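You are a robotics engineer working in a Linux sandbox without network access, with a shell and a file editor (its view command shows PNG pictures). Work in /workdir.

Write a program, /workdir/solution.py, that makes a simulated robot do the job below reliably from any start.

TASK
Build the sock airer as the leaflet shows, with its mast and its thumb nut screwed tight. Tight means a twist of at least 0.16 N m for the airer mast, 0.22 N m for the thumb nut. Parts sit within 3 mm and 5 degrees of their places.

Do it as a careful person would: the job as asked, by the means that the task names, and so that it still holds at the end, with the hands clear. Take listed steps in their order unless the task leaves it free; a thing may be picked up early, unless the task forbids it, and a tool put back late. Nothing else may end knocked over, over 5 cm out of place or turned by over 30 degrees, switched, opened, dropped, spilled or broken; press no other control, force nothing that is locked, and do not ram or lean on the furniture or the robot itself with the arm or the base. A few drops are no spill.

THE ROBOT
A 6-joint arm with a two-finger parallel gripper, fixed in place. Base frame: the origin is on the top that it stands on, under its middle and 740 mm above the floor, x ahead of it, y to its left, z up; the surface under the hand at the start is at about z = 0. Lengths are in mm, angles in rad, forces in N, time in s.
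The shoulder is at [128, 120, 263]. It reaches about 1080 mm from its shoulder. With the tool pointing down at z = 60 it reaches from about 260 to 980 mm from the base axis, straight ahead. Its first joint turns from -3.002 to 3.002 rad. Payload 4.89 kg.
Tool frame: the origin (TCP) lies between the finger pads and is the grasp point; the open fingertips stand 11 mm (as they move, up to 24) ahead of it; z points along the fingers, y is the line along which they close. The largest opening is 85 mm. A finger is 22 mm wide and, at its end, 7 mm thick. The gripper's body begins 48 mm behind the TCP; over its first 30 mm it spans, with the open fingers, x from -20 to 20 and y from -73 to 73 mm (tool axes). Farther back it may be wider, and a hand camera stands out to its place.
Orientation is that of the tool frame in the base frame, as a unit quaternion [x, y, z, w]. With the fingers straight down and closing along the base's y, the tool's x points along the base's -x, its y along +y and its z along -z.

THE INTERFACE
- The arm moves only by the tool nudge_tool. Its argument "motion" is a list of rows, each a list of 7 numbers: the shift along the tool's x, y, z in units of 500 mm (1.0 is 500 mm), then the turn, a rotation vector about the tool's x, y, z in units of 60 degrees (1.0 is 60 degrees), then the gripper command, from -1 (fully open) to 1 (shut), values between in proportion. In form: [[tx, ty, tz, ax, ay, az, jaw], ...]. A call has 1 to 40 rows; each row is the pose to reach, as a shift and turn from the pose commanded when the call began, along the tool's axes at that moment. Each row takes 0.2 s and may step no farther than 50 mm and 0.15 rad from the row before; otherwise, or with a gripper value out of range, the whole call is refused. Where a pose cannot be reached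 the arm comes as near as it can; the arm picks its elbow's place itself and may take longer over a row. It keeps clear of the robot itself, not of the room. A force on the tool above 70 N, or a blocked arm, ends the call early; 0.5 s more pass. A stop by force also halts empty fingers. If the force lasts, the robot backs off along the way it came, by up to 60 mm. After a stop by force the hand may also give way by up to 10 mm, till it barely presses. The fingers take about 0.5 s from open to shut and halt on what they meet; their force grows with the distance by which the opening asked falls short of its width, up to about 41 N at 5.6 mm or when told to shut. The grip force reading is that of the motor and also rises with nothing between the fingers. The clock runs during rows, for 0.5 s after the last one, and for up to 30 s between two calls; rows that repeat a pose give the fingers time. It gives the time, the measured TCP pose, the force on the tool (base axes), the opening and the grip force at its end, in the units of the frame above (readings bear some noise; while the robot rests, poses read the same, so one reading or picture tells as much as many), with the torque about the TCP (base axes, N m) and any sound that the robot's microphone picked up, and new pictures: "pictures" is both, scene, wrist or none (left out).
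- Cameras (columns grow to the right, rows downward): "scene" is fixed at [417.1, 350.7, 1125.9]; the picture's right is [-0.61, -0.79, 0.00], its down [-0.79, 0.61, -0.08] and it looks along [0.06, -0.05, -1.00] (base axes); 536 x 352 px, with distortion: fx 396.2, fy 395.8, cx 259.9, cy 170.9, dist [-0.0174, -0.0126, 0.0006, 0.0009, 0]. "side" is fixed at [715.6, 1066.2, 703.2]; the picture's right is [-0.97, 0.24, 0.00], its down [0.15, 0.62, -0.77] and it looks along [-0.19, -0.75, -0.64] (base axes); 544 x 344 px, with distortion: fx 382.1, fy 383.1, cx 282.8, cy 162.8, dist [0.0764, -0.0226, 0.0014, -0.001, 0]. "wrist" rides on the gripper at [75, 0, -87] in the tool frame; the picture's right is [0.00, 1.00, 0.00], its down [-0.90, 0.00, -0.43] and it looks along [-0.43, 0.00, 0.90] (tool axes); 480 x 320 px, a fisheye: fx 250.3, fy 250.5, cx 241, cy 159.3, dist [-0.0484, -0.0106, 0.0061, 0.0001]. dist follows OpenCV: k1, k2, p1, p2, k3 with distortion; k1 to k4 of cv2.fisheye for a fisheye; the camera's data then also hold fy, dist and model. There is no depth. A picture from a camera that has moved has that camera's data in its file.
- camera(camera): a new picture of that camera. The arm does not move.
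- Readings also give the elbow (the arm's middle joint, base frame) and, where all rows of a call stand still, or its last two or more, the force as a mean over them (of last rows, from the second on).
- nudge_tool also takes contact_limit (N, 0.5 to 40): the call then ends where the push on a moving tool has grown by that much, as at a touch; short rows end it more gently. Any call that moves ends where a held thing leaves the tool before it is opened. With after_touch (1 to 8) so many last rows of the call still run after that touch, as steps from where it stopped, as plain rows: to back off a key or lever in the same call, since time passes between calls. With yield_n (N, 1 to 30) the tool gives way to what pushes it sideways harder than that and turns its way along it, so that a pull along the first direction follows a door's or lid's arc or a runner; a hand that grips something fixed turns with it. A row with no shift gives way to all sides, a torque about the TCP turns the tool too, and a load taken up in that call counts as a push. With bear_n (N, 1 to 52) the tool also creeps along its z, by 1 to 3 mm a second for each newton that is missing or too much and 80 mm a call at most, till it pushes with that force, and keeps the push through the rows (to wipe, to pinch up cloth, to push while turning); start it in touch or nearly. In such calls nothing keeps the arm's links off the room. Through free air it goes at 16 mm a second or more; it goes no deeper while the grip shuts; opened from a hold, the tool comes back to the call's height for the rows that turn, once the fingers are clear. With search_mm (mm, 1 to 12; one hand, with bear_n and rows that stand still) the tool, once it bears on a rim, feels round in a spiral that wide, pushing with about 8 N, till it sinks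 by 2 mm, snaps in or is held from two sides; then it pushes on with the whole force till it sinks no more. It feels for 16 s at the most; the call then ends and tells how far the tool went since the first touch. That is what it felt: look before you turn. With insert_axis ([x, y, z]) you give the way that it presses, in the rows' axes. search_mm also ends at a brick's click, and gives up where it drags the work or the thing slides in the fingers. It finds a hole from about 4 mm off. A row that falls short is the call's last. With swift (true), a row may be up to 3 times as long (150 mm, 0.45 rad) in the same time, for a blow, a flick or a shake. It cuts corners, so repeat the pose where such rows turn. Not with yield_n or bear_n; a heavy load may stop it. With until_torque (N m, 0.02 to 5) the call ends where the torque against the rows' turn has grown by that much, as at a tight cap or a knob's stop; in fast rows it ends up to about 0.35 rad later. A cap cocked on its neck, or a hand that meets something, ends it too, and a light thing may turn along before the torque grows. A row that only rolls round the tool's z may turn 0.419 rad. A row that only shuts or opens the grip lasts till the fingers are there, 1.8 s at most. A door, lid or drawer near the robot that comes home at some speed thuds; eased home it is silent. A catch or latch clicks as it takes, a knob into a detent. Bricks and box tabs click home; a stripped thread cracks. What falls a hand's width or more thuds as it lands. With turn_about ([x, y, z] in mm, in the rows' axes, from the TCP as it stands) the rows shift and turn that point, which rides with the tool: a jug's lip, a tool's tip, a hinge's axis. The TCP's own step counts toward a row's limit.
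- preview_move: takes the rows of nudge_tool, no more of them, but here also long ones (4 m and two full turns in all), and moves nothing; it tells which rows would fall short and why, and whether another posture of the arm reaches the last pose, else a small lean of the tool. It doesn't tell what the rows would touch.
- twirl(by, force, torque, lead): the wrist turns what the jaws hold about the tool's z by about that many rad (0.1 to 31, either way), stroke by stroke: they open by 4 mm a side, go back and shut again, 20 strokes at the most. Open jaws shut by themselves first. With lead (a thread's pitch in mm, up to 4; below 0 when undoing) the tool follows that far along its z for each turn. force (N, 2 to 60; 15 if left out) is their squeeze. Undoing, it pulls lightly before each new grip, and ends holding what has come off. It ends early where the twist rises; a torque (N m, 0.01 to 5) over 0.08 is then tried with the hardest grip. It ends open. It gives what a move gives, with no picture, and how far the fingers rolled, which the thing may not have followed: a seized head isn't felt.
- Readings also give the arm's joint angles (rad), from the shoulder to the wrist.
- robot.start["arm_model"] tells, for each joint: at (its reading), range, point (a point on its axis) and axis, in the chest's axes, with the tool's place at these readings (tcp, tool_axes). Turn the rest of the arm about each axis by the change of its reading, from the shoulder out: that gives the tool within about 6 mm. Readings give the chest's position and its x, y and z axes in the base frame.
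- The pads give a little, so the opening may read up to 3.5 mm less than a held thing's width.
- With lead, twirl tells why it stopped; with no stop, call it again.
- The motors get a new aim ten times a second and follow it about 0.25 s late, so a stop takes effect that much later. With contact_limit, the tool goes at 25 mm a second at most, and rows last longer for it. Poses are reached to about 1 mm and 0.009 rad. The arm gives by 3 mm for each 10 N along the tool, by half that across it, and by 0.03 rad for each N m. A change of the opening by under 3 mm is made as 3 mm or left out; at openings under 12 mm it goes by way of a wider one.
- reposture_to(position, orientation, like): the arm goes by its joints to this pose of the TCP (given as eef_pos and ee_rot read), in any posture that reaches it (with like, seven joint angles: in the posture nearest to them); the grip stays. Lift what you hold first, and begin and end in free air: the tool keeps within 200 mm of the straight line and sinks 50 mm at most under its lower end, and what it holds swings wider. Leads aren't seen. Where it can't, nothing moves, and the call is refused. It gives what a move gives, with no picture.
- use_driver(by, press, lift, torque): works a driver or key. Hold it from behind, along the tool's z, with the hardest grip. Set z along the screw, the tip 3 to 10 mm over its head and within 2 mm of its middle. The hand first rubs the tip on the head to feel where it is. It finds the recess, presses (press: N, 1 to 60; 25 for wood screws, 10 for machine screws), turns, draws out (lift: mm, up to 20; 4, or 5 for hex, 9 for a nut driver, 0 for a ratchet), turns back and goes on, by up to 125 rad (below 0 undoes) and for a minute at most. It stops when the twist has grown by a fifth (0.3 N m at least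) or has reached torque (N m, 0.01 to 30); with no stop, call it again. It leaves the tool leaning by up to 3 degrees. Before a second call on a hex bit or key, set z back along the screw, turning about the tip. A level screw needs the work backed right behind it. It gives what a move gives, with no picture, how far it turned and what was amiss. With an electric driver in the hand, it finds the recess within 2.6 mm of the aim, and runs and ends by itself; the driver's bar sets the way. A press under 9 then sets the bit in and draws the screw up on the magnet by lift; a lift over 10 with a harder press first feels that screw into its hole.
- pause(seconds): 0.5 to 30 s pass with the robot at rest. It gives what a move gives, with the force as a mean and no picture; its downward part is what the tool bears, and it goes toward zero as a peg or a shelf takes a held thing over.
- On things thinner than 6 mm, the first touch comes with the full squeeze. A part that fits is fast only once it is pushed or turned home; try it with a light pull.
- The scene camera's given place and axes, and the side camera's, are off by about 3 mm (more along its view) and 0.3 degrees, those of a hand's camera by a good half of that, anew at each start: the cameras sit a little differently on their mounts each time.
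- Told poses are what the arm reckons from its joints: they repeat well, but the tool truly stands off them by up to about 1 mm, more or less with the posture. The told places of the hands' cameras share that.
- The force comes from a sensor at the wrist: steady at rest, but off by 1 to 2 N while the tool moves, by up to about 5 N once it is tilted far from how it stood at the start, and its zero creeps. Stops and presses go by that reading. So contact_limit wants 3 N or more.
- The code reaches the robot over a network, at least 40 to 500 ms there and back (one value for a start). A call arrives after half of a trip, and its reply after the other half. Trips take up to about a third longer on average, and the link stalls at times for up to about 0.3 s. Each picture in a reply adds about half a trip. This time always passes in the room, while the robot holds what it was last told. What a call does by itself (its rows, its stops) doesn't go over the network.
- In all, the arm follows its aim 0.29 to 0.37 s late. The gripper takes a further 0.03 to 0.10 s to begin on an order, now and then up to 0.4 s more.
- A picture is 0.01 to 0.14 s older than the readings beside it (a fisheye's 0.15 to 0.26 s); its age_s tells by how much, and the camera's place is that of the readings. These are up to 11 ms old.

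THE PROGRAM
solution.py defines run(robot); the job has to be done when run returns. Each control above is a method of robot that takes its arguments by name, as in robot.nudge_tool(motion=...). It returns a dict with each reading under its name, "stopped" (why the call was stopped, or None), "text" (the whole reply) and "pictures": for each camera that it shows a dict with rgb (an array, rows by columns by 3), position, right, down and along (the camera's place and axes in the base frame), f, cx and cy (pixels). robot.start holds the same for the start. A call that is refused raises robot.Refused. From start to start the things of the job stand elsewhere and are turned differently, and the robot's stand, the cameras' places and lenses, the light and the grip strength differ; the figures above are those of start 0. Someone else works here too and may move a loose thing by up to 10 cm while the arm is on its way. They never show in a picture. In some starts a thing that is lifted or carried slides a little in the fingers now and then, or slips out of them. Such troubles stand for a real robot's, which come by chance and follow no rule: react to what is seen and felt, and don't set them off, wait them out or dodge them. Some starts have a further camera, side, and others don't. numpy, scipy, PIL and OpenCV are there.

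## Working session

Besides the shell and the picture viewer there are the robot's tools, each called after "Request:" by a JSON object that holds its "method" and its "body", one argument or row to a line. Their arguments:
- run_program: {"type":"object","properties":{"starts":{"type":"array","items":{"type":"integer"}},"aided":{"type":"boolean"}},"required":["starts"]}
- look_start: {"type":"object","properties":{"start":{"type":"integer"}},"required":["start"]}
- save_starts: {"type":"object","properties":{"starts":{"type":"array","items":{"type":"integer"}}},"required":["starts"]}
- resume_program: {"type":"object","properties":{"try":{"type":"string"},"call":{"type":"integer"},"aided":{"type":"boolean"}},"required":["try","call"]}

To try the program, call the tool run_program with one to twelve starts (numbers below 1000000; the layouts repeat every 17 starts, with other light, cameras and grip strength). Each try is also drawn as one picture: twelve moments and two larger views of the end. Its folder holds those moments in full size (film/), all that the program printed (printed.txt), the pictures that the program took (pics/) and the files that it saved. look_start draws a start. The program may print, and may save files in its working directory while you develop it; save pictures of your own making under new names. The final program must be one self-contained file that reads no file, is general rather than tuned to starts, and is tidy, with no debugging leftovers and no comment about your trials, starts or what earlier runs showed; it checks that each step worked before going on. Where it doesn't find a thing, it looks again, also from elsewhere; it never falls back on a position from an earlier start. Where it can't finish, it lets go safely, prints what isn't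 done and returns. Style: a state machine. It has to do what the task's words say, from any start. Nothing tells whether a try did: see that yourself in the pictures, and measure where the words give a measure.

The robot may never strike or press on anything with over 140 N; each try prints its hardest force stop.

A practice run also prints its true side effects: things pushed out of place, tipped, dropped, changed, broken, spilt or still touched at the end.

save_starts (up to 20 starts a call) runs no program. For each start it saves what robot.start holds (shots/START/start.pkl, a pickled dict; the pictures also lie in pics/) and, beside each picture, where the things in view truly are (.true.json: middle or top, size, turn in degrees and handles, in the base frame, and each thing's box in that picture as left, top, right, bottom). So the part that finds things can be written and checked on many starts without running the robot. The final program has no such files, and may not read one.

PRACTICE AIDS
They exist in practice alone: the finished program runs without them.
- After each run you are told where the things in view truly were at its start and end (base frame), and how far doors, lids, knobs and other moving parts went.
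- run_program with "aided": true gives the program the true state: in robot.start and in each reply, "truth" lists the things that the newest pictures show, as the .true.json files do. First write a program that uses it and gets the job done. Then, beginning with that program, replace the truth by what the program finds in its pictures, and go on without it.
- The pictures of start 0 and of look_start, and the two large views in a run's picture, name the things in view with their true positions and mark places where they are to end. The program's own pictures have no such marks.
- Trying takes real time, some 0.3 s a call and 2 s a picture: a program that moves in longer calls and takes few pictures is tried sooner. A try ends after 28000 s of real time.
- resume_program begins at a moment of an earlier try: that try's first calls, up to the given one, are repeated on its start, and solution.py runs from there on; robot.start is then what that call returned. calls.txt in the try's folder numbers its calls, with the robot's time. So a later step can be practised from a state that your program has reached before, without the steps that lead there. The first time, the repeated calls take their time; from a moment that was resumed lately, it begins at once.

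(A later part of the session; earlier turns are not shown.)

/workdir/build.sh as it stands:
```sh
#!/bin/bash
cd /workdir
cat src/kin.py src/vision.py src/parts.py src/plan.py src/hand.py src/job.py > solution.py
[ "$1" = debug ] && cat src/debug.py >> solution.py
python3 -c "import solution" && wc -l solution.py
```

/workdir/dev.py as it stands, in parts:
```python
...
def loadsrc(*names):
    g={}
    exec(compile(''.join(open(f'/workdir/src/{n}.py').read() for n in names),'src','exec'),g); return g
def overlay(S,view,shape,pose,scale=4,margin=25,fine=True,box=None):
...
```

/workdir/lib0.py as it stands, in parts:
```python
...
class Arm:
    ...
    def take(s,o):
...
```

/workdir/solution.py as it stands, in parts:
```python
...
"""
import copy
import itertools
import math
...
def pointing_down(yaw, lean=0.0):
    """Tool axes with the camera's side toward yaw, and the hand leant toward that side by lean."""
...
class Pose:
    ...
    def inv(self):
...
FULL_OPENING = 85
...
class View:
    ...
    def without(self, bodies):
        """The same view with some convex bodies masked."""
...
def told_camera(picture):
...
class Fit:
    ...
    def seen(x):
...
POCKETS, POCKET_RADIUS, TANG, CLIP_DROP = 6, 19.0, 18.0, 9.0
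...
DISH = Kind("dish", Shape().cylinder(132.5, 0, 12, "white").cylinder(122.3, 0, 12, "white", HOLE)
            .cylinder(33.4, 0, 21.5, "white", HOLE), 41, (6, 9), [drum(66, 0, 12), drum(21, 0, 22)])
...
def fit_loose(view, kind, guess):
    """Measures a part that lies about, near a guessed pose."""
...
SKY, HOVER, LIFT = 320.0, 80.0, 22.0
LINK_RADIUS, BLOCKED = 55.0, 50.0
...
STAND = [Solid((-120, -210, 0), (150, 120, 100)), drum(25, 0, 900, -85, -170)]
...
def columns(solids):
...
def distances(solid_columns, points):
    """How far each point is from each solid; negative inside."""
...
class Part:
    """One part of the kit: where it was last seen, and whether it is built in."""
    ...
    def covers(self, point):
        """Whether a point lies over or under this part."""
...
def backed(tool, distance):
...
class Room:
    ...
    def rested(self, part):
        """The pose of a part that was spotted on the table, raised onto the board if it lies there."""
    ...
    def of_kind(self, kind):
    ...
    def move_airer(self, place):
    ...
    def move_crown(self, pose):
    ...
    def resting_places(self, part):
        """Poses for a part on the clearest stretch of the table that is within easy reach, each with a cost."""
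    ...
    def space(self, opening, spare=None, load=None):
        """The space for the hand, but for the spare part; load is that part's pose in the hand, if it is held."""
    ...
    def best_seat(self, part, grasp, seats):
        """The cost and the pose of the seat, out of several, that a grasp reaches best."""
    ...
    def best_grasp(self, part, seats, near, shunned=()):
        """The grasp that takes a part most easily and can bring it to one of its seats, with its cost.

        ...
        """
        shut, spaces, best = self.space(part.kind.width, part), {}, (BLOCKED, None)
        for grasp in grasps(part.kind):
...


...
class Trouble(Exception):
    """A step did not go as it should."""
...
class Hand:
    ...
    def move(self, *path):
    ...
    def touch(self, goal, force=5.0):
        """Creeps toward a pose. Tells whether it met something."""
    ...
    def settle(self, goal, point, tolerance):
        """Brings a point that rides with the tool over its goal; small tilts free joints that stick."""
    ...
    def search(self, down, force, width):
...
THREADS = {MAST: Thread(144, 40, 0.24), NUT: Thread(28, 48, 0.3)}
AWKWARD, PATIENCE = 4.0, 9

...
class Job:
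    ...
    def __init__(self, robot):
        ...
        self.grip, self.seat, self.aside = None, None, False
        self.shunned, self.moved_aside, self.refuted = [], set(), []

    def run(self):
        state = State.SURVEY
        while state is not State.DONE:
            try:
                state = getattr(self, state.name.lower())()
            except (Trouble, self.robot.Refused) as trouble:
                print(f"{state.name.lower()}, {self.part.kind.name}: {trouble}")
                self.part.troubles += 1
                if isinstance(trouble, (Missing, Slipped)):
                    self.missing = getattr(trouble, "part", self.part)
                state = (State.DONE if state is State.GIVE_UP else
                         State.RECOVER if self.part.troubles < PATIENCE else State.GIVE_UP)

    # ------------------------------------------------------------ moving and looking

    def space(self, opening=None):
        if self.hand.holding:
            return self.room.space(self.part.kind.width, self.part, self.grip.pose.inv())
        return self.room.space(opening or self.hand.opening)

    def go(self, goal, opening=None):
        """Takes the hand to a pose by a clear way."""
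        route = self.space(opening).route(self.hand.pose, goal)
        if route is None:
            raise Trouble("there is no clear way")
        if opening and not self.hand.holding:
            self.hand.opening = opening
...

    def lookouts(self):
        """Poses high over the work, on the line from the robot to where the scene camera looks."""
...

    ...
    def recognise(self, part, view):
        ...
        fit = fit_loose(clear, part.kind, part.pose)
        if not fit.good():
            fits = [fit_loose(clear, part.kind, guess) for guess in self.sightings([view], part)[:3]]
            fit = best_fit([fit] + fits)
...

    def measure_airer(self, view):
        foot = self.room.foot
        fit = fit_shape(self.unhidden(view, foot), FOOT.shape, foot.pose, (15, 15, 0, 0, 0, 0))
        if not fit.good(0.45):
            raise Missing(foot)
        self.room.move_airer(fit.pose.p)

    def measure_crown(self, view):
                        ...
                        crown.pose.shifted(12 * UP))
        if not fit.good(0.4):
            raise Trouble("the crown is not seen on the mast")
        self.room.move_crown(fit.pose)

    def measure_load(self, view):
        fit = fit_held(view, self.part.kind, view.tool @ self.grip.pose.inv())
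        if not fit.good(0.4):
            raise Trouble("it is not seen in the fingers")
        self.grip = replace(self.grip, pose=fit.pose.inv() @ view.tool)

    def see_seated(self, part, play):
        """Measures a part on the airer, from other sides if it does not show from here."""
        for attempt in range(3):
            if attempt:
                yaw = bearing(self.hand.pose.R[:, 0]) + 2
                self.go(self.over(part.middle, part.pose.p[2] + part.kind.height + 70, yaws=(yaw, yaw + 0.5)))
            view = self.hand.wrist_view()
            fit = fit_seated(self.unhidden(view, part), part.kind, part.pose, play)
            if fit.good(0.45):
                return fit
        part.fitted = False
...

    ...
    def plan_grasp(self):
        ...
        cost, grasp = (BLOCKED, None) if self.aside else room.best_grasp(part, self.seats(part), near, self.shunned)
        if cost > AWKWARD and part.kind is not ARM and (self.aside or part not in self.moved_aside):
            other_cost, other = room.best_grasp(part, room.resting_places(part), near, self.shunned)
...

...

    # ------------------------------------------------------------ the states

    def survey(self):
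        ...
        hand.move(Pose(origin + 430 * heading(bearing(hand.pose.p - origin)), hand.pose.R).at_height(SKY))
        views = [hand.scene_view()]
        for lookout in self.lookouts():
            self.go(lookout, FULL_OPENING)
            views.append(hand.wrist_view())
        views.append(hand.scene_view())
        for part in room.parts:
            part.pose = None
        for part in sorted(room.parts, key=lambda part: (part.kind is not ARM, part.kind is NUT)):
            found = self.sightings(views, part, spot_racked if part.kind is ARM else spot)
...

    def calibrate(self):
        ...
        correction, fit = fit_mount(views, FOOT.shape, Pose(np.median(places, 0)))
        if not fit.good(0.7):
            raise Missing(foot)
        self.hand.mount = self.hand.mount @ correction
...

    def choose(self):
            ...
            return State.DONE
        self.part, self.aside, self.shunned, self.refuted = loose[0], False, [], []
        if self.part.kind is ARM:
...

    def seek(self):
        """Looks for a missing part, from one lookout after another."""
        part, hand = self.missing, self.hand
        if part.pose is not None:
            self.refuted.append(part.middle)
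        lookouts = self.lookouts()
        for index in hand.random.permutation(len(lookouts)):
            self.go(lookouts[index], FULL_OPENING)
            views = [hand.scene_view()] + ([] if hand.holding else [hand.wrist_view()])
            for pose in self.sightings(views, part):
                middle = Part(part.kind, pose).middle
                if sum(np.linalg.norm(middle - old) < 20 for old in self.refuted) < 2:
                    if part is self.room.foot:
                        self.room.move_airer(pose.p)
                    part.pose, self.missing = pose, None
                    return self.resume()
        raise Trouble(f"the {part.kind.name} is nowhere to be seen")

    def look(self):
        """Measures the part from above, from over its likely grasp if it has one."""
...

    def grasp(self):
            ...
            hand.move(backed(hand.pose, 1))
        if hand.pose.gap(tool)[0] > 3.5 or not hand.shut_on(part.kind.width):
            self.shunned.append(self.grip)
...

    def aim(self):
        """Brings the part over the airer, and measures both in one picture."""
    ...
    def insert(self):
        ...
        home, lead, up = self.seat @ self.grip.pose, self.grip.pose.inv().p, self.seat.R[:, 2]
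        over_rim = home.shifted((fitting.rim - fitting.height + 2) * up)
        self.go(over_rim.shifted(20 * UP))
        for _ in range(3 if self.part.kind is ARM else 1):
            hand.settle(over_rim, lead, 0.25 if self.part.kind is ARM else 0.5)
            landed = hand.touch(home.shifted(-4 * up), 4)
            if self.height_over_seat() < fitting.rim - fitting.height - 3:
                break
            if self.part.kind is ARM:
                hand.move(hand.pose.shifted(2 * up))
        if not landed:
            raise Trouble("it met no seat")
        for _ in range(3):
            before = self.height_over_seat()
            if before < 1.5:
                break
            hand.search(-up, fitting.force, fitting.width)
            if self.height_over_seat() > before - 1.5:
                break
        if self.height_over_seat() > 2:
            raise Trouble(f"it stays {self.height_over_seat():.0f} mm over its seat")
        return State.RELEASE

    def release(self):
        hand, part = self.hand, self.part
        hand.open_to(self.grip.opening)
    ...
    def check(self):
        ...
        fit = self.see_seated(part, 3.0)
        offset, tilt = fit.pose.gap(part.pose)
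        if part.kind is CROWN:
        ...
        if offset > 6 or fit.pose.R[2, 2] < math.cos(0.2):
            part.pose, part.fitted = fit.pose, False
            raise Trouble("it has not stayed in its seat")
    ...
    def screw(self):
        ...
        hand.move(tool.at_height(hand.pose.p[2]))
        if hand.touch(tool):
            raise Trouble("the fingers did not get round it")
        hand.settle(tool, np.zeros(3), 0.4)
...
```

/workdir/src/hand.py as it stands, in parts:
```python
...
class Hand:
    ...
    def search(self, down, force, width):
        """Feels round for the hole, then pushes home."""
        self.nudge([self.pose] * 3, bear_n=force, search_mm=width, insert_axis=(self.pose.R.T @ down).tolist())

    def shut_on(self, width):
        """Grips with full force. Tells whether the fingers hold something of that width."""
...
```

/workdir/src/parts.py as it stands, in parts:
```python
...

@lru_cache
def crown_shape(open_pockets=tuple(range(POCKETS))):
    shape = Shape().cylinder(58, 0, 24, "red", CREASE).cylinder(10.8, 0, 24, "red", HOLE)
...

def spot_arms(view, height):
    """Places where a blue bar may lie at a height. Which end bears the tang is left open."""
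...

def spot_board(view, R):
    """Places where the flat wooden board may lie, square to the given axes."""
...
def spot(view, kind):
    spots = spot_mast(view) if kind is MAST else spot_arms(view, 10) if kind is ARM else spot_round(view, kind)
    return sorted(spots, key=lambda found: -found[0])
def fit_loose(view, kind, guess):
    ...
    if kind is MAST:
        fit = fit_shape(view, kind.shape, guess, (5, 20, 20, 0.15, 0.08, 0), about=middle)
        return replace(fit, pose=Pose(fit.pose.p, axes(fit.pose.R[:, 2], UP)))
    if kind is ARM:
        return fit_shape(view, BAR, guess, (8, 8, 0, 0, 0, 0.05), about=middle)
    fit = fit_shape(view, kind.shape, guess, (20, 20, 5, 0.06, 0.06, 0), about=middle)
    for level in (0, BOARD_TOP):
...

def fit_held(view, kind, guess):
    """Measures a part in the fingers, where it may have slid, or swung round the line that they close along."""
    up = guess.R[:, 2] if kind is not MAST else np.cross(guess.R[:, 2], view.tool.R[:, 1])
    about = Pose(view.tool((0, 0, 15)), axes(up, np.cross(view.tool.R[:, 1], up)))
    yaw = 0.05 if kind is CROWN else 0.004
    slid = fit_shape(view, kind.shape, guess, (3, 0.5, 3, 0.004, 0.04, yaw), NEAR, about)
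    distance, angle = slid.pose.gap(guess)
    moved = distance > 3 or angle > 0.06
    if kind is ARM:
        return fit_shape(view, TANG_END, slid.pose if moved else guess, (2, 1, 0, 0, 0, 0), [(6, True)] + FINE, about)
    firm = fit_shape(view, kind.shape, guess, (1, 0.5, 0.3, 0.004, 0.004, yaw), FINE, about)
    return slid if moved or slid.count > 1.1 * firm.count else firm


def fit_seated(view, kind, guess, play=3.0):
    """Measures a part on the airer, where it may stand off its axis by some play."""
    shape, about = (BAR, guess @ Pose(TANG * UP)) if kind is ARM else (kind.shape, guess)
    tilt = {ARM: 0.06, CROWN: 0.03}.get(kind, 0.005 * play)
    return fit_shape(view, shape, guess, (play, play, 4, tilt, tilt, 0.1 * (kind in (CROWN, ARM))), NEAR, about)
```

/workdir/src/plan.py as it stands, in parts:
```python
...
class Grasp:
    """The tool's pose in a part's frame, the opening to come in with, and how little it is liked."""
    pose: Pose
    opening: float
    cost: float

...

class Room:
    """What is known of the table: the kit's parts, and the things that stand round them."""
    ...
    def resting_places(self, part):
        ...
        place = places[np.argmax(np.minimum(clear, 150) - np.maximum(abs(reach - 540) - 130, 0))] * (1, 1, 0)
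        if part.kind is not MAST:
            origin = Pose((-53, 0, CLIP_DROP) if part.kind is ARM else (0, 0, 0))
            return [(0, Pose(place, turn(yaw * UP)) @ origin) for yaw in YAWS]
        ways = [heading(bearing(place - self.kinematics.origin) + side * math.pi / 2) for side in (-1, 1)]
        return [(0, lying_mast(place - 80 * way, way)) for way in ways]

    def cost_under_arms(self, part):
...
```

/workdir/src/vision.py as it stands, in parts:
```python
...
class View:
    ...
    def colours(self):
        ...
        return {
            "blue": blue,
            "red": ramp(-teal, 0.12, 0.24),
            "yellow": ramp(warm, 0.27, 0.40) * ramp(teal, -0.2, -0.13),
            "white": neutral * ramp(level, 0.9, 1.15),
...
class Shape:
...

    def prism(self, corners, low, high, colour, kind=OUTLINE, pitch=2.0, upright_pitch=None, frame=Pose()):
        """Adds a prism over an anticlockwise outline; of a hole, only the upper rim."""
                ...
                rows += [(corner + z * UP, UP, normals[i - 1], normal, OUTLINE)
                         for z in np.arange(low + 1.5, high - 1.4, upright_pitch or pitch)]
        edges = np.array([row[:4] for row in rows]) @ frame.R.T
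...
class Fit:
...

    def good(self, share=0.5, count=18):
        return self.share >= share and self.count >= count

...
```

```bash
cd /workdir && cp -r src src_bak_026 && cat > sub.py <<'EOF'
def sub(path, old, new, count=1):
    path='/workdir/src/'+path+'.py'; s=open(path).read(); assert old in s, (path, old); open(path,'w').write(s.replace(old,new,count))
def between(path, start, end, new):
    path='/workdir/src/'+path+'.py'; s=open(path).read(); a=s.index(start); b=s.index(end,a+1) if end else len(s); open(path,'w').write(s[:a]+new+s[b:])
EOF
python3 - <<'EOF'
from sub import *
# vision
sub('vision', "kind=OUTLINE, pitch=2.0, upright_pitch=None, frame=Pose()):", "kind=OUTLINE, pitch=2.0, frame=Pose()):")
sub('vision', "np.arange(low + 1.5, high - 1.4, upright_pitch or pitch)]", "np.arange(low + 1.5, high - 1, pitch)]")
sub('vision', '''            "blue": blue,
''', '''            "blue": blue,
            "bluish": ramp(-warm, 0, 0.25),
''')
sub('vision', "def good(self, share=0.5, count=18):\n        return self.share >= share and self.count >= count", "def good(self, share=0.42):\n        return self.share >= share and self.count >= 18")
# parts
between('parts', 'def spot_arms', 'def spot_board', '''def spot_bars(view, height):
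    """Places where a blue bar may lie at a height, as scores and poses with x along the bar."""
    ground, spots = Ground(view, height), []
    labels, count = ndimage.label(ground.colour("blue") > 0.4)
    for index in np.flatnonzero(np.bincount(labels.ravel())[1:] * ground.step ** 2 > 350) + 1:
        points = ground.points[labels == index]
        way = np.linalg.svd(points - points.mean(0), full_matrices=False)[2][0]
        along, length = points @ way, np.ptp(points @ way)
        middle = points.mean(0) + way * ((along.max() + along.min()) / 2 - along.mean())
        if 70 < length < 150 and len(points) * ground.step ** 2 < 24 * length:
            spots.append((1 - abs(length - 118) / 60, Pose(middle, axes(UP, way))))
    return spots


def spot_racked(view, _kind):
    """Places where an arm may stand in a rack. Which end bears the tang is left open."""
    return [(score, bar @ Pose((-53, 0, -27))) for score, bar in spot_bars(view, RACK_SEAT + 27) if score > 0.5]


def end_for_end(pose):
    """An arm's pose with its tang at the bar's other end."""
    return pose @ Pose((106, 0, 0), turn(math.pi * UP))


def on_its_side(side):
    """An arm's pose when it lies on one side, in a frame on the table under its bar's middle."""
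    return Pose(4 * UP, turn(side * math.pi / 2 * EX)) @ Pose((-53, 0, -24))


def spot_arm(view):
    """Places where an arm may stand, in a rack or on its clips, or lie on either side."""
    standing = [(score, bar @ Pose((-53, 0, -27))) for score, bar in spot_bars(view, CLIP_DROP + 27)]
    lying = [(score, bar.at_height(0) @ on_its_side(side)) for score, bar in spot_bars(view, 6) for side in (-1, 1)]
    return [(score, either) for score, pose in lying + standing + spot_racked(view, ARM)
            for either in (pose, end_for_end(pose))]


''')
sub('parts', "spot_arms(view, 10) if kind is ARM", "spot_arm(view) if kind is ARM")
sub('parts', '''    if kind is ARM:
        return fit_shape(view, BAR, guess, (8, 8, 0, 0, 0, 0.05), about=middle)
''', '''    if kind is ARM and guess.R[2, 2] > 0.9:
        return fit_shape(view, BAR if guess.p[2] > CLIP_DROP + 5 else kind.shape, guess, (8, 8, 0, 0, 0, 0.05), about=middle)
    if kind is ARM:
        return fit_shape(view, kind.shape, guess, (10, 10, 0.5, 0.01, 0.01, 0.1))
''')
sub('parts', "(5, 20, 20, 0.15, 0.08, 0), about=middle)", "(2.5, 20, 20, 0.15, 0.06, 0), about=middle)")
between('parts', 'def fit_held', 'def fit_seated', '''def fit_held(view, kind, guess):
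    """Measures a part in the fingers, where it may have slid, or swung round the line that they close along."""
    if kind is ARM:
        return fit_held_arm(view, guess)
    up = guess.R[:, 2] if kind is not MAST else np.cross(guess.R[:, 2], view.tool.R[:, 1])
    about = Pose(view.tool((0, 0, 15)), axes(up, np.cross(view.tool.R[:, 1], up)))
    yaw = 0.05 if kind is CROWN else 0.004
    firm = fit_shape(view, kind.shape, guess, (1, 0.5, 0.3, 0.004, 0.004, yaw), FINE, about)
    slid = best_fit([fit_shape(view, kind.shape, guess.shifted(-drop * UP), (3, 0.5, 3, 0.004, 0.04, yaw), NEAR, about)
                     for drop in ((0,) if firm.good(0.8) else (0, 8, 16))])
    distance, angle = slid.pose.gap(guess)
    return slid if slid.count > firm.count * (0.9 if distance > 3 or angle > 0.06 else 1.1) else firm


def fit_held_arm(view, guess):
    """Measures an arm in the fingers. It shows as a blue strip, whose ends tell how it has swung."""
    def swung(shift, angle):
        return guess @ Pose((shift, 0, 25), turn(angle * EY)) @ Pose(-25 * UP)

    ends = np.array([(-5.6, 0, 0.4), (111.1, 0, 31.1)])
    tip, far = view.project(guess(ends))
    line = tip + np.arange(-0.1, 1.3, 0.002)[:, None] * (far - tip)
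    tint, black = (view.sample(view.colours[name], line) for name in ("bluish", "black"))
    deep, pale = (line[ndimage.binary_opening(mask, np.ones(9)), 1] for mask in (tint > 0.5, tint * (1 - black) > 0.1))
    if not len(deep) or not len(pale):
        return Fit(guess, 0.0, 0)
    shift, angle = least_squares(lambda x: view.project(swung(*x)(ends))[:, 1] - (deep[0], pale[-1]), (0, 0),
                                 x_scale=(1, 0.02)).x
    pose = swung(shift, angle if angle > 0.06 else 0)
    return fit_shape(view, TANG_END, pose, (1.5, 1, 0, 0, 0, 0), FINE, pose)


''')
# plan
sub('plan', '''    """The tool's pose in a part's frame, the opening to come in with, and how little it is liked."""
    pose: Pose
    opening: float
''', '''    """The tool's pose in a part's frame, the width held, the opening to come in with, and how little it is liked."""
    pose: Pose
    width: float
    opening: float
''')
between('plan', '@lru_cache\ndef grasps', 'class Room', '''def mast_grasps():
    """Grasps across the tube of the lying mast, leant toward its top so that it can be stood up."""
    for along, lean, roll, depth, flip, gap in itertools.product(
            (75, 62, 90, 105), (20, 10, 30, 40, 0, -10, -20), (0, -15, 15, -30, 30), (11, 14, 17), (0, 1), (18, 10)):
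        R = turn(math.radians(roll) * UP) @ axes(-EX - math.tan(math.radians(lean)) * UP, (2 * flip - 1) * UP)
        cost = abs(along - 75) / 30 + abs(lean - 20) / 25 + abs(roll) / 15 + (depth - 11) / 15 + 2 * flip
        yield Grasp(Pose(along * UP - depth * R[:, 2], R), MAST.width, MAST.width + gap, cost + 0.8 * (gap < 18))


def arm_grasps():
    """Grasps across the bar of a standing arm, and across the tang of one that lies on its side."""
    for lean in (0, 8, -8, 16, -16, 24):
        pose = leant_grasp(math.pi, math.radians(lean), ARM.width, 10, ARM.height).shifted(25 * EX)
        yield Grasp(pose, ARM.width, 26, abs(lean) / 2)
    for side, lean, flip in itertools.product((-1, 1), np.radians((45, 40, 20, 0, -20)), (-1, 1)):
        z = -side * math.cos(lean) * EY - math.sin(lean) * UP
        across = math.cos(lean) * UP - side * math.sin(lean) * EY
        lowest = np.array((0, -3 * side, 17 - 7 * max(math.tan(lean), 0)))
        end = lowest - FINGER_HALF_WIDTH * across + side * 2 * FINGER_HALF_WIDTH * max(-math.sin(lean), 0) * EY
        yield Grasp(Pose(end - finger_reach(12) * z, axes(z, -flip * across)), 12, 26, 2 + (flip < 0))


def round_grasps(kind):
    """Grasps across an upright part, from all sides."""
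    leans = (0, 8, -8, 15, -15) if kind is DISC else (0, 10, -10, 20, -20, 30, -30, 40, -40)
    for (rank, tip), lean, yaw, gap in itertools.product(enumerate(kind.tips), leans, YAWS, (20, 10)):
        pose = leant_grasp(yaw, math.radians(lean), kind.width, tip, kind.height)
        yield Grasp(pose, kind.width, kind.width + gap, abs(lean) / 15 + 0.4 * rank + 0.6 * (gap < 20))


@lru_cache
def grasps(kind):
    """The ways to take a part, the best liked first."""
    found = mast_grasps() if kind is MAST else arm_grasps() if kind is ARM else round_grasps(kind)
    return sorted(found, key=lambda grasp: grasp.cost)


''')
sub('plan', '''        if part.kind is not MAST:
            origin = Pose((-53, 0, CLIP_DROP) if part.kind is ARM else (0, 0, 0))
            return [(0, Pose(place, turn(yaw * UP)) @ origin) for yaw in YAWS]
        ways = [heading(bearing(place - self.kinematics.origin) + side * math.pi / 2) for side in (-1, 1)]
        return [(0, lying_mast(place - 80 * way, way)) for way in ways]
''', '''        if part.kind is MAST:
            ways = [heading(bearing(place - self.kinematics.origin) + side * math.pi / 2) for side in (-1, 1)]
            return [(0, lying_mast(place - 80 * way, way)) for way in ways]
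        postures = [(0, Pose())]
        if part.kind is ARM:
            postures = [(0, Pose((-53, 0, CLIP_DROP))), (8, on_its_side(-1)), (8, on_its_side(1))]
        return [(cost, Pose(place, turn(yaw * UP)) @ posture) for cost, posture in postures for yaw in YAWS]
''')
# hand
sub('hand', '''        self.nudge([self.pose] * 3, bear_n=force, search_mm=width, insert_axis=(self.pose.R.T @ down).tolist())
''', '''        self.nudge([self.pose] * 3, bear_n=force, search_mm=width, insert_axis=(self.pose.R.T @ down).tolist())
        return "held from two sides" in self.stopped
''')
sub('hand', '"""Feels round for the hole, then pushes home."""', '"""Feels round for the hole, then pushes home. Tells whether it found the hole."""')
EOF
python3 - <<'EOF'
from lg import *
for g in grasps(ARM):
    if g.width==12:
        b=g.pose(hand_balls(26)[:,:3]); tips=g.pose([(x,0,24) for x in (-11,11)])
        print(g.cost,g.pose.p.round(1),g.pose.R[:,2].round(2),g.pose.R[:,0].round(2),tips.round(1).tolist())
EOF
```

```text
2 [  0.  -21.7  19.2] [ 0.    0.71 -0.71] [ 0.   -0.71 -0.71] [[0.0, 3.0, 10.0], [0.0, -12.6, -5.6]]
2 [  0.  -22.5  18.1] [ 0.    0.77 -0.64] [-0.   -0.64 -0.77] [[0.0, 3.0, 11.1], [0.0, -11.1, -5.7]]
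2 [  0.  -23.3  12.3] [ 0.    0.94 -0.34] [ 0.   -0.34 -0.94] [[0.0, 3.0, 14.5], [0.0, -4.5, -6.2]]
2 [  0. -21.   6.] [0. 1. 0.] [-0. -0. -1.] [[0.0, 3.0, 17.0], [0.0, 3.0, -5.0]]
2 [  0.  -23.3  -1.5] [0.   0.94 0.34] [-0.    0.34 -0.94] [[0.0, -4.5, 17.0], [0.0, 3.0, -3.7]]
2 [ 0.  21.7 19.2] [-0.   -0.71 -0.71] [-0.    0.71 -0.71] [[0.0, -3.0, 10.0], [0.0, 12.6, -5.6]]
2 [ 0.  22.5 18.1] [-0.   -0.77 -0.64] [ 0.    0.64 -0.77] [[0.0, -3.0, 11.1], [0.0, 11.1, -5.7]]
2 [ 0.  23.3 12.3] [-0.   -0.94 -0.34] [-0.    0.34 -0.94] [[0.0, -3.0, 14.5], [0.0, 4.5, -6.2]]
2 [ 0. 21.  6.] [-0. -1. -0.] [ 0.  0. -1.] [[0.0, -3.0, 17.0], [0.0, -3.0, -5.0]]
2 [ 0.  23.3 -1.5] [ 0.   -0.94  0.34] [-0.   -0.34 -0.94] [[0.0, 4.5, 17.0], [0.0, -3.0, -3.7]]
3 [  0.  -21.7  19.2] [ 0.    0.71 -0.71] [0.   0.71 0.71] [[0.0, -12.6, -5.6], [0.0, 3.0, 10.0]]
3 [  0.  -22.5  18.1] [ 0.    0.77 -0.64] [0.   0.64 0.77] [[0.0, -11.1, -5.7], [0.0, 3.0, 11.1]]
3 [  0.  -23.3  12.3] [ 0.    0.94 -0.34] [0.   0.34 0.94] [[0.0, -4.5, -6.2], [0.0, 3.0, 14.5]]
3 [  0. -21.   6.] [0. 1. 0.] [0. 0. 1.] [[0.0, 3.0, -5.0], [0.0, 3.0, 17.0]]
3 [  0.  -23.3  -1.5] [0.   0.94 0.34] [ 0.   -0.34  0.94] [[0.0, 3.0, -3.7], [0.0, -4.5, 17.0]]
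3 [ 0.  21.7 19.2] [-0.   -0.71 -0.71] [ 0.   -0.71  0.71] [[0.0, 12.6, -5.6], [0.0, -3.0, 10.0]]
3 [ 0.  22.5 18.1] [-0.   -0.77 -0.64] [ 0.   -0.64  0.77] [[0.0, 11.1, -5.7], [0.0, -3.0, 11.1]]
3 [ 0.  23.3 12.3] [-0.   -0.94 -0.34] [ 0.   -0.34  0.94] [[0.0, 4.5, -6.2], [0.0, -3.0, 14.5]]
3 [ 0. 21.  6.] [-0. -1. -0.] [0. 0. 1.] [[0.0, -3.0, -5.0], [0.0, -3.0, 17.0]]
3 [ 0.  23.3 -1.5] [ 0.   -0.94  0.34] [0.   0.34 0.94] [[0.0, -3.0, -3.7], [0.0, 4.5, 17.0]]
```

```bash
cd /workdir && python3 - <<'EOF'
from sub import *
between('plan', '    for side, lean, flip in itertools.product((-1, 1), np.radians((45', 'def round_grasps', '''    for side, lean, flip in itertools.product((-1, 1), np.radians((45, 40, 20, 0)), (-1, 1)):
        z = -side * math.cos(lean) * EY - math.sin(lean) * UP
        across = math.cos(lean) * UP - side * math.sin(lean) * EY
        end = np.array((0, -3 * side, TANG - 1 - 7 * math.tan(lean))) - FINGER_HALF_WIDTH * across
        yield Grasp(Pose(end - finger_reach(12) * z, axes(z, -flip * across)), 12, 26, 2 + (flip < 0))


''')
sub('kin', "import copy\n", "import contextlib\nimport copy\n")
sub('job', '''        self.shunned, self.moved_aside, self.refuted = [], set(), []
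''', '''        self.shunned, self.moved_aside, self.misses = [], set(), 0
''')
between('job', '    def run(self):', '    # ------------------------------------------------------------ moving', '''    def run(self):
        state = State.SURVEY
        while state is not State.DONE:
            try:
                state = getattr(self, state.name.lower())()
            except (Trouble, self.robot.Refused) as trouble:
                print(f"{state.name.lower()}, {self.part.kind.name}: {trouble}")
                state = self.after(trouble, state)

    def after(self, trouble, state):
        """The state that deals with a trouble."""
        self.part.troubles += 1
        if state is State.GIVE_UP:
            return State.DONE
        if isinstance(trouble, Slipped) and state is State.INSERT:
            return State.RELEASE
        if isinstance(trouble, Slipped):
            self.missing, self.part.pose = self.part, self.load_pose().at_height(0)
        elif isinstance(trouble, Missing):
            self.missing = trouble.part
        elif state in (State.AIM, State.INSERT):
            self.misses += 1
            self.aside = self.aside or self.misses >= TRIES_PER_GRASP
        return State.RECOVER if self.part.troubles < PATIENCE else State.GIVE_UP

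''')
sub('job', "AWKWARD, PATIENCE = 4.0, 9", "AWKWARD, TRIES_PER_GRASP, PATIENCE = 4.0, 3, 14")
sub('job', "return self.room.space(self.part.kind.width, self.part, self.grip.pose.inv())", "return self.room.space(self.grip.width, self.part, self.grip.pose.inv())")
between('job', '    def lookouts(self):', '    def measure_airer', '''    def overview(self):
        """Views from high over the work, taken on the line from the robot to where the scene camera looks."""
        camera, origin = told_camera(self.robot.start["pictures"]["scene"]), self.hand.kinematics.origin
        way = bearing(camera.p - camera.R[:, 2] * camera.p[2] / camera.R[2, 2] - origin)
        views = [self.hand.scene_view()]
        for reach, side in ((430, 1), (430, -1), (720, -1), (720, 1)):
            self.go(Pose(origin + reach * heading(way), pointing_down(way + side * math.pi / 2)).at_height(SKY),
                    FULL_OPENING)
            views.append(self.hand.wrist_view())
        return views + [self.hand.scene_view()]

    def load_pose(self):
        return self.hand.pose @ self.grip.pose.inv()

    def unhidden(self, view, part):
        """A view without the load, and without what stands higher than a part."""
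        bodies = [other.pose(other.kind.points) for other in self.room.others(part)
                  if other.pose.p[2] > part.pose.p[2] + 9 and not (self.hand.holding and other is self.part)]
        if self.hand.holding and part is not self.part:
            bodies.append(self.load_pose()(self.part.kind.points))
        return view.without(bodies)

    def sightings(self, views, part, spotter=spot):
        """Where some views suggest that a part lies, the likeliest first, leaving out what is accounted for."""
        fixed, others = columns(STAND + self.room.backdrop), self.room.others(part)
        twins = [other.pose(other.kind.points) for other in others if other.kind is part.kind and self.room.frame]
        others = [other for other in others if not (other.fitted and (part.fitted or other.pose.p[2] > 100))]
        found = [(score - np.linalg.norm(pose.p - view.camera.p) / 3000, Part(part.kind, pose))
                 for view in views for score, pose in spotter(view.without(twins), part.kind)]
        return [self.room.rested(seen) for _, seen in sorted(found, key=lambda pair: -pair[0])
                if distances(fixed, seen.middle[None]).min() > 0 and not any(o.covers(seen.middle) for o in others)]

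    def recognise(self, part, view, known=True):
        """Measures a loose part in a close view, where it was or wherever else that view shows it.

        Gives how far it was off, sideways.
        """
        clear, before = self.unhidden(view, part), part.middle
        fit = fit_loose(clear, part.kind, part.pose)
        if not (known and fit.good()):
            guesses = self.sightings([view], part)[:16 if part.kind is ARM else 3]
            fit = best_fit([fit] + [fit_loose(clear, part.kind, guess) for guess in guesses])
        if not fit.good():
            raise Missing(part)
        part.pose = fit.pose
        return math.hypot(*(part.middle - before)[:2])

    def confirm(self, part, guess):
        """Looks closely, and from the side, at a place where a part may lie."""
        if part is self.room.foot:
            self.room.move_airer(guess.p)
            self.go(self.over(part.middle, SKY), FULL_OPENING)
            self.measure_airer(self.hand.wrist_view())
        else:
            part.pose = guess
            yaws = [bearing(guess.R[:, 1]) + off for off in (0, 0.4, -0.4, 3.1, 2.7, 3.5)] if part.kind is ARM else YAWS
            self.go(self.over(part.middle, 150, (0, 0.5, -0.5), yaws), FULL_OPENING)
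            self.recognise(part, self.hand.wrist_view(), known=False)

''')
sub('job', "if not fit.good(0.45):\n            raise Missing(foot)", "if not fit.good():\n            raise Missing(foot)")
sub('job', '''        if not fit.good(0.4):
            raise Trouble("the crown''', '''        if not fit.good():
            raise Trouble("the crown''')
between('job', '    def measure_load', '    def see_seated', '''    def measure_load(self, view):
        """Measures the part in the fingers. One that has slid far in them is to be laid down and taken anew."""
        guess = view.tool @ self.grip.pose.inv()
        fit = fit_held(view, self.part.kind, guess)
        if not fit.good():
            raise Trouble("it is not seen in the fingers")
        self.grip = replace(self.grip, pose=fit.pose.inv() @ view.tool)
        if fit.pose.gap(guess)[1] > 0.14:
            self.aside = True
            raise Trouble("it has swung in the fingers")

''')
sub('job', "            if fit.good(0.45):\n                return fit", "            if fit.good():\n                return fit")
between('job', '        if cost > AWKWARD and part.kind is not ARM', '    # ------------------------------------------------------------ the states', '''        if cost >= BLOCKED or (cost > AWKWARD and part.kind is not ARM and part not in self.moved_aside):
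            other_cost, other = room.best_grasp(part, room.resting_places(part), near, self.shunned)
            if other_cost < cost - 2:
                self.aside, grasp = True, other
        self.grip = grasp

    def height_over_seat(self):
        return self.load_pose().p[2] - self.seat.p[2]

''')
sub('job', '''        views = [hand.scene_view()]
        for lookout in self.lookouts():
            self.go(lookout, FULL_OPENING)
            views.append(hand.wrist_view())
        views.append(hand.scene_view())
        for part in room.parts:
            part.pose = None
''', '''        views = self.overview()
        for part in room.parts:
            part.pose = None
''')
sub('job', "if not fit.good(0.7):\n            raise Missing(foot)", "if not fit.good(0.5):\n            raise Missing(foot)")
sub('job', "self.part, self.aside, self.shunned, self.refuted = loose[0], False, [], []", "self.part, self.aside, self.shunned = loose[0], False, []")
between('job', '    def seek(self):', '    def look(self):', '''    def seek(self):
        """Looks for a missing part from above, then closely where it may lie, nearest to its last place first."""
        part, dish, tried = self.missing, self.room.of_kind(DISH)[0], []
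        last, marker = part.pose, dish if part is self.room.foot and dish.fitted else part
        guesses = self.sightings(self.overview(), marker)
        for guess in sorted(guesses, key=lambda guess: bool(last) and math.hypot(*(guess.p - last.p)[:2]) > 220):
            place = Part(part.kind, guess).middle
            if len(tried) < 4 and all(np.linalg.norm(place - old) > 45 for old in tried):
                tried.append(place)
                with contextlib.suppress(Trouble):
                    self.confirm(part, guess)
                    self.missing = None
                    return self.resume()
        if part is self.room.foot:
            self.room.move_airer(last.p)
        part.pose = last
        raise Trouble(f"the {part.kind.name} is nowhere to be seen")

''')
between('job', '        if hand.pose.gap(tool)[0] > 3.5 or not', '    def aim(self):', '''        if hand.pose.gap(tool)[0] > 3.5 or not hand.shut_on(self.grip.width):
            self.shunned.append(self.grip)
            raise Trouble("the fingers did not get round it")
        on_airer = math.hypot(*(part.pose.p - self.room.foot.pose.p)[:2]) < 30
        lifted = hand.pose.shifted(max(LIFT, on_airer * (FITTINGS[part.kind].rim + 10 - part.pose.p[2])) * UP)
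        hand.move(lifted, backed(lifted, HOVER - LIFT))
        self.misses = 0
        return State.SET_ASIDE if self.aside else State.AIM

    def set_aside(self):
        """Lays the part down where it is easy to take."""
        hand, part = self.hand, self.part
        self.seat = self.room.best_seat(part, self.grip, self.room.resting_places(part))[1]
        if self.seat is None:
            raise Trouble("there is no room to lay it down")
        tool = self.seat @ self.grip.pose
        self.go(tool.shifted(HOVER * UP))
        for _ in range(2):
            hand.touch(tool.shifted(-2 * UP), 4)
            if self.height_over_seat() < 2:
                break
        if self.height_over_seat() > 30:
            raise Trouble("something is in the way")
        hand.open_to(self.grip.opening)
        part.pose = self.seat
        part.troubles += 1
        self.moved_aside.add(part)
        hand.move(backed(hand.pose, HOVER))
        return State.CHOOSE if part.troubles < PATIENCE else State.GIVE_UP

''')
between('job', '        over_rim = home.shifted(', '    def release(self):', '''        over_rim = home.shifted((fitting.rim - fitting.height + 2) * up)
        self.go(over_rim.shifted(15 * UP))
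        if hand.touch(over_rim, 6) and hand.pose.gap(over_rim)[0] > 1.5:
            raise Trouble("it meets the rim too early")
        for _ in range(3 if self.part.kind is ARM else 1):
            hand.settle(over_rim, lead, 0.25 if self.part.kind is ARM else 0.5)
            landed = hand.touch(home.shifted(-4 * up), 4)
            if self.height_over_seat() < fitting.rim - fitting.height - 3:
                break
            if self.part.kind is ARM:
                hand.move(hand.pose.shifted(2 * up))
        if not landed:
            raise Trouble("it met no seat")
        for _ in range(3):
            before = self.height_over_seat()
            if before < 1.5 or hand.search(-up, fitting.force, fitting.width) and self.height_over_seat() < 6:
                return State.RELEASE
            if self.height_over_seat() > before - 1.5:
                break
        if self.height_over_seat() > 2:
            raise Trouble(f"it stays {self.height_over_seat():.0f} mm over its seat")
        return State.RELEASE

''')
between('job', '        offset, tilt = fit.pose.gap(part.pose)', '            part.pose, part.fitted = fit.pose, False', '''        offset = Part(part.kind, fit.pose).middle - part.middle
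        if part.kind is CROWN:
            self.room.move_crown(fit.pose)
        if offset[2] > (6 if part.kind is ARM else 4.5) or np.linalg.norm(offset) > 14:
''')
sub('job', "        if hand.touch(tool):\n            raise Trouble(\"the fingers did not get round it\")", "        if hand.touch(tool) and hand.pose.gap(tool)[0] > 4:\n            raise Trouble(\"the fingers did not get round it\")")
sub('plan', "shut, spaces, best = self.space(part.kind.width, part), {}, (BLOCKED, None)", "shut, spaces, best = self.space(part.kind.width, part), {}, (BLOCKED, None)")
EOF
./build.sh debug; grep -n "lookouts\|refuted" solution.py; cat t10.py | head -40
```

```text
1728 solution.py
from dev import *
from lay import things
import time
S=loadsrc('kin','vision','parts','plan'); globals().update(S)
np.set_printoptions(suppress=True,linewidth=200,precision=2)
def true_pose(t,kind):
    c=np.array(t['centre'],float); y=heading(math.radians(t['yaw'])); tl=math.radians(t['tilt'])
    if kind is ARM: return Pose(c*[1,1,0]-53*y+22.5*UP,axes(UP,y))
    if kind is MAST:
        z=y*math.sin(tl)+UP*math.cos(tl); return Pose(c-97*z,axes(z,UP))
    return Pose(c-UP*t['size'][2]/2)
def room_of(s):
    st=pickle.load(open(f'shots/{s}/start.pkl','rb')); T=things(s); r=Room(Kinematics(st))
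    for k in (FOOT,DISH,MAST,CROWN,ARM,DISC,NUT):
        for p,t in zip(r.of_kind(k),[t for t in T if t['name'].endswith(k.name)]): p.pose=true_pose(t,k)
    A=r.of_kind(ARM); F=Pose(np.mean([a.pose((53,0,0)) for a in A],0)*[1,1,0],axes(UP,-A[0].pose.R[:,1]))
    r.fixtures=[b.placed(a.pose) for a in A for b in BERTH]+[b.placed(F) for b in BACKDROP]+[b.placed(F@Pose((268,-162,0))) for b in BOARD]
    L=[t for t in T if t['name'].endswith('leaflet')]
    r.fixtures.append(leaflet_solid(215).placed(Pose(np.array(L[0]['centre'])*[1,1,0],turn(math.radians(L[0]['yaw']+180)*UP) if False else F.R)@Pose((0,-96,0))) if L else leaflet_solid(215).placed(F@Pose((0,100,0))))
    return st,r,F
if __name__=='__main__':
  for s in [int(a) for a in sys.argv[1:]] or range(17):
    st,r,F=room_of(s); here=Pose(st['eef_pos'],Rotation.from_quat(st['ee_rot']).as_matrix()); line='%2d'%s; t0=time.time(); ax=r.foot.pose.p*[1,1,0]
    q0=r.kinematics.solve(Pose(ax+220*UP,pointing_down(bearing(ax)+3)))[0]; n=0
    for p in r.parts[1:]:
        k=p.kind
        if k is ARM: seats=[(0,Pose(ax+177*UP,turn((q0+math.pi/6+pocket_angle(n))*UP))@Pose((19,0,0)))]; n+=1
        else: seats=[(0,Pose(ax+(SEAT[k]+6*(k is MAST))*UP,turn(y*UP))) for y in YAWS]
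        c,g=r.best_grasp(p,seats,here)
        if g is None: line+=' %s:NONE'%k.name; p.pose=seats[0][1]; continue
        tool=p.pose@g.pose; hov=backed(tool,HOVER)
        r1=r.space(g.opening).route(here,hov); cs,seat=r.best_seat(p,g,seats); over=(seat@g.pose).shifted(70*UP)
        r2=r.space(k.width,p,g.pose.inv()).route(hov,over)
        line+=' %s:%.1f/%.1f'%(k.name[:2],g.cost,c)+('' if r1 else '!R1')+('' if r2 else '!R2')
        p.pose=seat; here=backed(seat@g.pose,60)
    print(line,'%.0fs'%(time.time()-t0),flush=True)
```

```bash
cd /workdir && nproc && for s in "0 1 2 3" "4 5 6 7" "8 9 10 11" "12 13 14 15 16"; do python3 t10.py $s > /tmp/t10_${s%% *}.txt 2>&1 & done; wait; cat /tmp/t10_{0,4,8,12}.txt | cut -c1-200
```

```text
2
 0 di:0.0/0.0 ma:0.2/0.2 cr:2.0/2.2 ar:0.0/0.8 ar:0.0/0.3 ar:0.0/0.2 ar:0.0/0.4 ar:0.0/0.6 ar:0.0/2.0 di:1.0/1.7 nu:2.7/2.7 4s
 1 di:0.0/0.0 ma:0.2/0.4 cr:1.3/1.5 ar:0.0/0.3 ar:0.0/0.3 ar:0.0/0.0 ar:0.0/0.4 ar:0.0/0.5 ar:0.0/0.6 di:0.0/0.0 nu:0.7/0.7 2s
 2 di:0.0/0.0 ma:0.6/2.0 cr:0.0/0.1 ar:0.0/0.8 ar:0.0/3.3 arm:NONE ar:0.0/1.0 ar:0.0/0.3 ar:0.0/0.1 di:0.0/0.0 nu:0.7/0.7 3s
 3 di:0.0/0.0 ma:0.2/0.3 cr:0.0/0.1 ar:0.0/0.2 ar:0.0/0.9 ar:4.0/6.2 ar:0.0/2.5 ar:0.0/5.3 ar:4.0/10.6 di:0.0/0.0 nu:2.0/2.1 2s
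 4 di:0.0/0.0 ma:0.2/0.7 cr:0.0/0.1 ar:0.0/2.6 ar:0.0/0.5 ar:0.0/0.2 ar:0.0/0.5 ar:0.0/0.4 ar:0.0/0.6 di:0.0/0.0 nu:0.7/0.8 3s
 5 di:0.0/0.0 ma:0.2/0.3 cr:0.7/0.8 ar:0.0/0.3 ar:0.0/0.9 ar:0.0/0.3 ar:0.0/1.0 ar:0.0/0.4 ar:0.0/0.6 disc:NONE nu:0.0/0.0 3s
 6 di:0.0/0.0 ma:0.2/0.5 cr:0.0/0.1 ar:0.0/2.2 ar:0.0/0.6 ar:0.0/0.2 ar:0.0/0.5 ar:0.0/0.4 ar:0.0/0.1 di:1.0/2.4 nu:0.0/0.0 2s
 7 di:0.0/0.0 ma:1.9/2.4 cr:2.7/2.8 ar:0.0/0.8 ar:0.0/0.3 ar:0.0/0.3 ar:0.0/0.4 ar:0.0/0.4 ar:0.0/2.0 di:0.5/0.5 nu:1.3/1.4 5s
 8 di:0.0/0.0 ma:1.8/3.2 cr:0.0/0.1 ar:0.0/0.2 ar:0.0/0.4 ar:0.0/0.8 ar:0.0/2.6 ar:0.0/5.3 ar:4.0/10.6 di:0.5/0.6 nu:1.3/1.5 6s
 9 di:0.0/0.0 ma:2.2/6.5 cr:0.0/0.5 ar:0.0/0.2 ar:0.0/0.3 ar:0.0/0.2 ar:0.0/0.5 ar:0.0/0.4 ar:0.0/0.1 di:0.0/0.0 nu:0.8/0.8 4s
10 di:0.7/0.7 ma:0.2/0.3 cr:2.8/3.0 ar:0.0/2.3 ar:0.0/0.6 ar:0.0/0.2 ar:0.0/0.5 ar:0.0/0.4 ar:0.0/0.1 di:1.0/1.4 nu:1.4/2.4 4s
11 di:0.0/0.0 ma:0.0/0.3 cr:0.0/0.4 ar:0.0/0.2 ar:0.0/0.4 ar:0.0/0.8 ar:0.0/0.5 ar:0.0/0.8 ar:0.0/0.9 di:1.0/1.1 nu:2.0/2.1 1s
12 di:0.0/0.0 ma:4.6/4.7 cr:0.0/0.2 ar:0.0/0.8 ar:0.0/0.3 ar:0.0/0.3 ar:0.0/0.4 ar:0.0/0.4 ar:0.0/2.0 di:0.0/0.0 nu:0.0/0.1 5s
13 di:0.0/0.0 ma:3.6/6.1 cr:0.0/0.2 ar:0.0/0.2 ar:0.0/0.3 ar:0.0/0.0 ar:0.0/0.4 ar:0.0/0.5 ar:0.0/0.6 di:0.0/0.1 nu:0.0/0.0 4s
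14 di:0.0/0.0 ma:0.8/1.0 cr:1.3/1.5 ar:0.0/2.7 ar:0.0/0.6 ar:0.0/0.8 ar:0.0/0.5 ar:0.0/0.9 ar:0.0/0.1 di:0.5/0.8 nu:0.0/0.0 3s
15 di:0.0/0.0 ma:0.2/0.4 cr:0.0/0.6 ar:0.0/0.2 ar:0.0/0.4 ar:0.0/3.9 ar:0.0/2.5 ar:0.0/5.3 ar:4.0/10.6 di:0.0/0.1 nu:2.7/2.7 2s
16 di:0.0/0.0 ma:4.6/9.2 cr:0.7/0.8 ar:0.0/0.5 ar:0.0/0.3 ar:0.0/0.3 ar:0.0/0.5 ar:0.0/2.0 ar:0.0/3.5 di:0.5/0.6 nu:1.3/1.4 3s
```

```bash
cd /workdir && cat > t29.py <<'EOF'
from t10 import *
for s,which in ((2,2),(3,5),(3,4),(3,2),(15,2)):
    st,r,F=room_of(s); ax=r.foot.pose.p*[1,1,0]; q0=r.kinematics.swivel(ax)
    for p in r.parts[1:4]: p.pose=Pose(ax+SEAT[p.kind]*UP)
    A=r.of_kind(ARM); S_=lambda n:Pose(ax+177*UP,turn((q0+math.pi/6+pocket_angle(n))*UP))@Pose((19,0,0))
    for n in range(which): A[n].pose=S_(n)
    p=A[which]; print(s,which,'foot r %.0f'%np.linalg.norm((ax-r.kinematics.origin)[:2]),'arm r %.0f'%np.linalg.norm((p.pose.p-r.kinematics.origin)[:2]))
    for g in [g for g in grasps(ARM) if g.width==8][:4]:
        sp=r.space(g.opening,p); t=p.pose@g.pose; u=S_(which)@g.pose; q=r.kinematics.solve(u); q1=r.kinematics.solve(t)
        print('   ',g.cost,'pick %.1f %.1f up %.1f'%(sp.cost(t),sp.line_cost(t,backed(t,80)),sp.way_up(backed(t,80),280)[0]),q1,'seat %.1f %.1f %.1f'%(sp.cost(u,0.2),sp.cost(backed(u,40)),sp.cost(u.shifted(80*UP),2)),q)
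EOF
python3 t29.py
```

```text
2 2 foot r 657 arm r 798
    0.0 pick 50.0 50.0 up 13.8 [0.24 0.99 1.1  2.09 1.57 1.03] seat 0.0 0.0 0.0 [ 0.16  0.42  1.69  2.1   1.57 -2.58]
    4.0 pick 50.0 50.0 up 1.4 [0.28 0.98 1.16 2.2  1.69 1.06] seat 0.0 0.0 0.0 [ 0.13  0.46  1.59  1.93  1.5  -2.62]
    4.0 pick 52.0 50.0 up 42.6 [0.21 1.02 1.03 1.97 1.45 0.99] seat 0.0 0.0 0.0 [ 0.19  0.38  1.78  2.27  1.65 -2.55]
    8.0 pick 50.5 0.2 up 0.1 [0.32 0.97 1.21 2.31 1.82 1.09] seat 0.0 0.0 0.0 [ 0.1   0.52  1.48  1.75  1.44 -2.65]
3 5 foot r 545 arm r 256
    0.0 pick inf inf up 0.5 [-0.8   0.16  2.79  2.94  1.57 -0.01] seat 0.0 0.0 0.0 [0.03 0.32 1.83 2.15 1.57 0.48]
    4.0 pick inf inf up 1.1 None seat 0.0 0.0 0.0 [0.06 0.28 1.92 2.32 1.64 0.51]
    4.0 pick 2.8 0.6 up 0.0 [-0.8   0.14  2.69  2.69  1.57 -0.01] seat 0.0 0.0 0.0 [-0.    0.36  1.73  1.97  1.51  0.45]
    8.0 pick inf inf up inf None seat 0.0 0.0 0.0 [0.09 0.26 2.   2.51 1.72 0.53]
3 4 foot r 545 arm r 279
    0.0 pick 2.2 0.8 up 0.3 [-0.64  0.19  2.73  2.91  1.57  0.15] seat 0.0 0.0 0.0 [-0.02  0.23  1.95  2.18  1.57  1.49]
    4.0 pick inf inf up 0.8 None seat 0.0 0.0 0.0 [0.05 0.25 1.93 2.18 1.71 1.55]
    4.0 pick 18.4 0.3 up 0.0 [-0.65  0.17  2.63  2.67  1.55  0.13] seat 0.0 0.0 0.0 [-0.09  0.22  1.96  2.16  1.43  1.42]
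    8.0 pick inf inf up inf None seat 0.0 0.0 0.0 [0.12 0.27 1.91 2.17 1.85 1.62]
3 2 foot r 545 arm r 687
    0.0 pick 50.0 50.0 up 1.5 [0.23 0.77 1.55 2.33 1.57 1.02] seat 0.0 0.0 0.0 [ 0.11  0.18  2.01  2.19  1.57 -2.57]
    4.0 pick 0.2 0.0 up 0.1 [0.27 0.77 1.59 2.43 1.69 1.06] seat 0.0 0.0 0.0 [ 0.07  0.22  1.92  2.03  1.5  -2.61]
    4.0 pick 52.0 50.0 up 9.8 [0.19 0.79 1.5  2.21 1.46 0.97] seat 0.0 0.0 0.0 [ 0.15  0.15  2.08  2.35  1.65 -2.54]
    8.0 pick 50.0 0.0 up 0.0 [0.32 0.77 1.63 2.53 1.82 1.09] seat 0.0 0.0 0.0 [ 0.04  0.27  1.84  1.87  1.44 -2.66]
15 2 foot r 523 arm r 687
    0.0 pick 1.3 0.8 up 0.1 [0.23 0.77 1.55 2.33 1.57 1.02] seat 0.0 0.0 0.0 [ 0.2   0.14  2.07  2.2   1.57 -2.57]
    4.0 pick 50.0 50.0 up 1.6 [0.28 0.77 1.6  2.43 1.69 1.06] seat 0.0 0.0 0.0 [ 0.16  0.17  1.98  2.04  1.5  -2.61]
    4.0 pick 9.7 0.0 up 0.0 [0.19 0.79 1.5  2.21 1.46 0.97] seat 0.0 0.0 0.0 [ 0.24  0.11  2.14  2.36  1.65 -2.53]
    8.0 pick 50.3 50.0 up 50.0 [0.32 0.77 1.63 2.53 1.82 1.09] seat 0.0 0.0 0.0 [ 0.13  0.23  1.9   1.88  1.44 -2.66]
```

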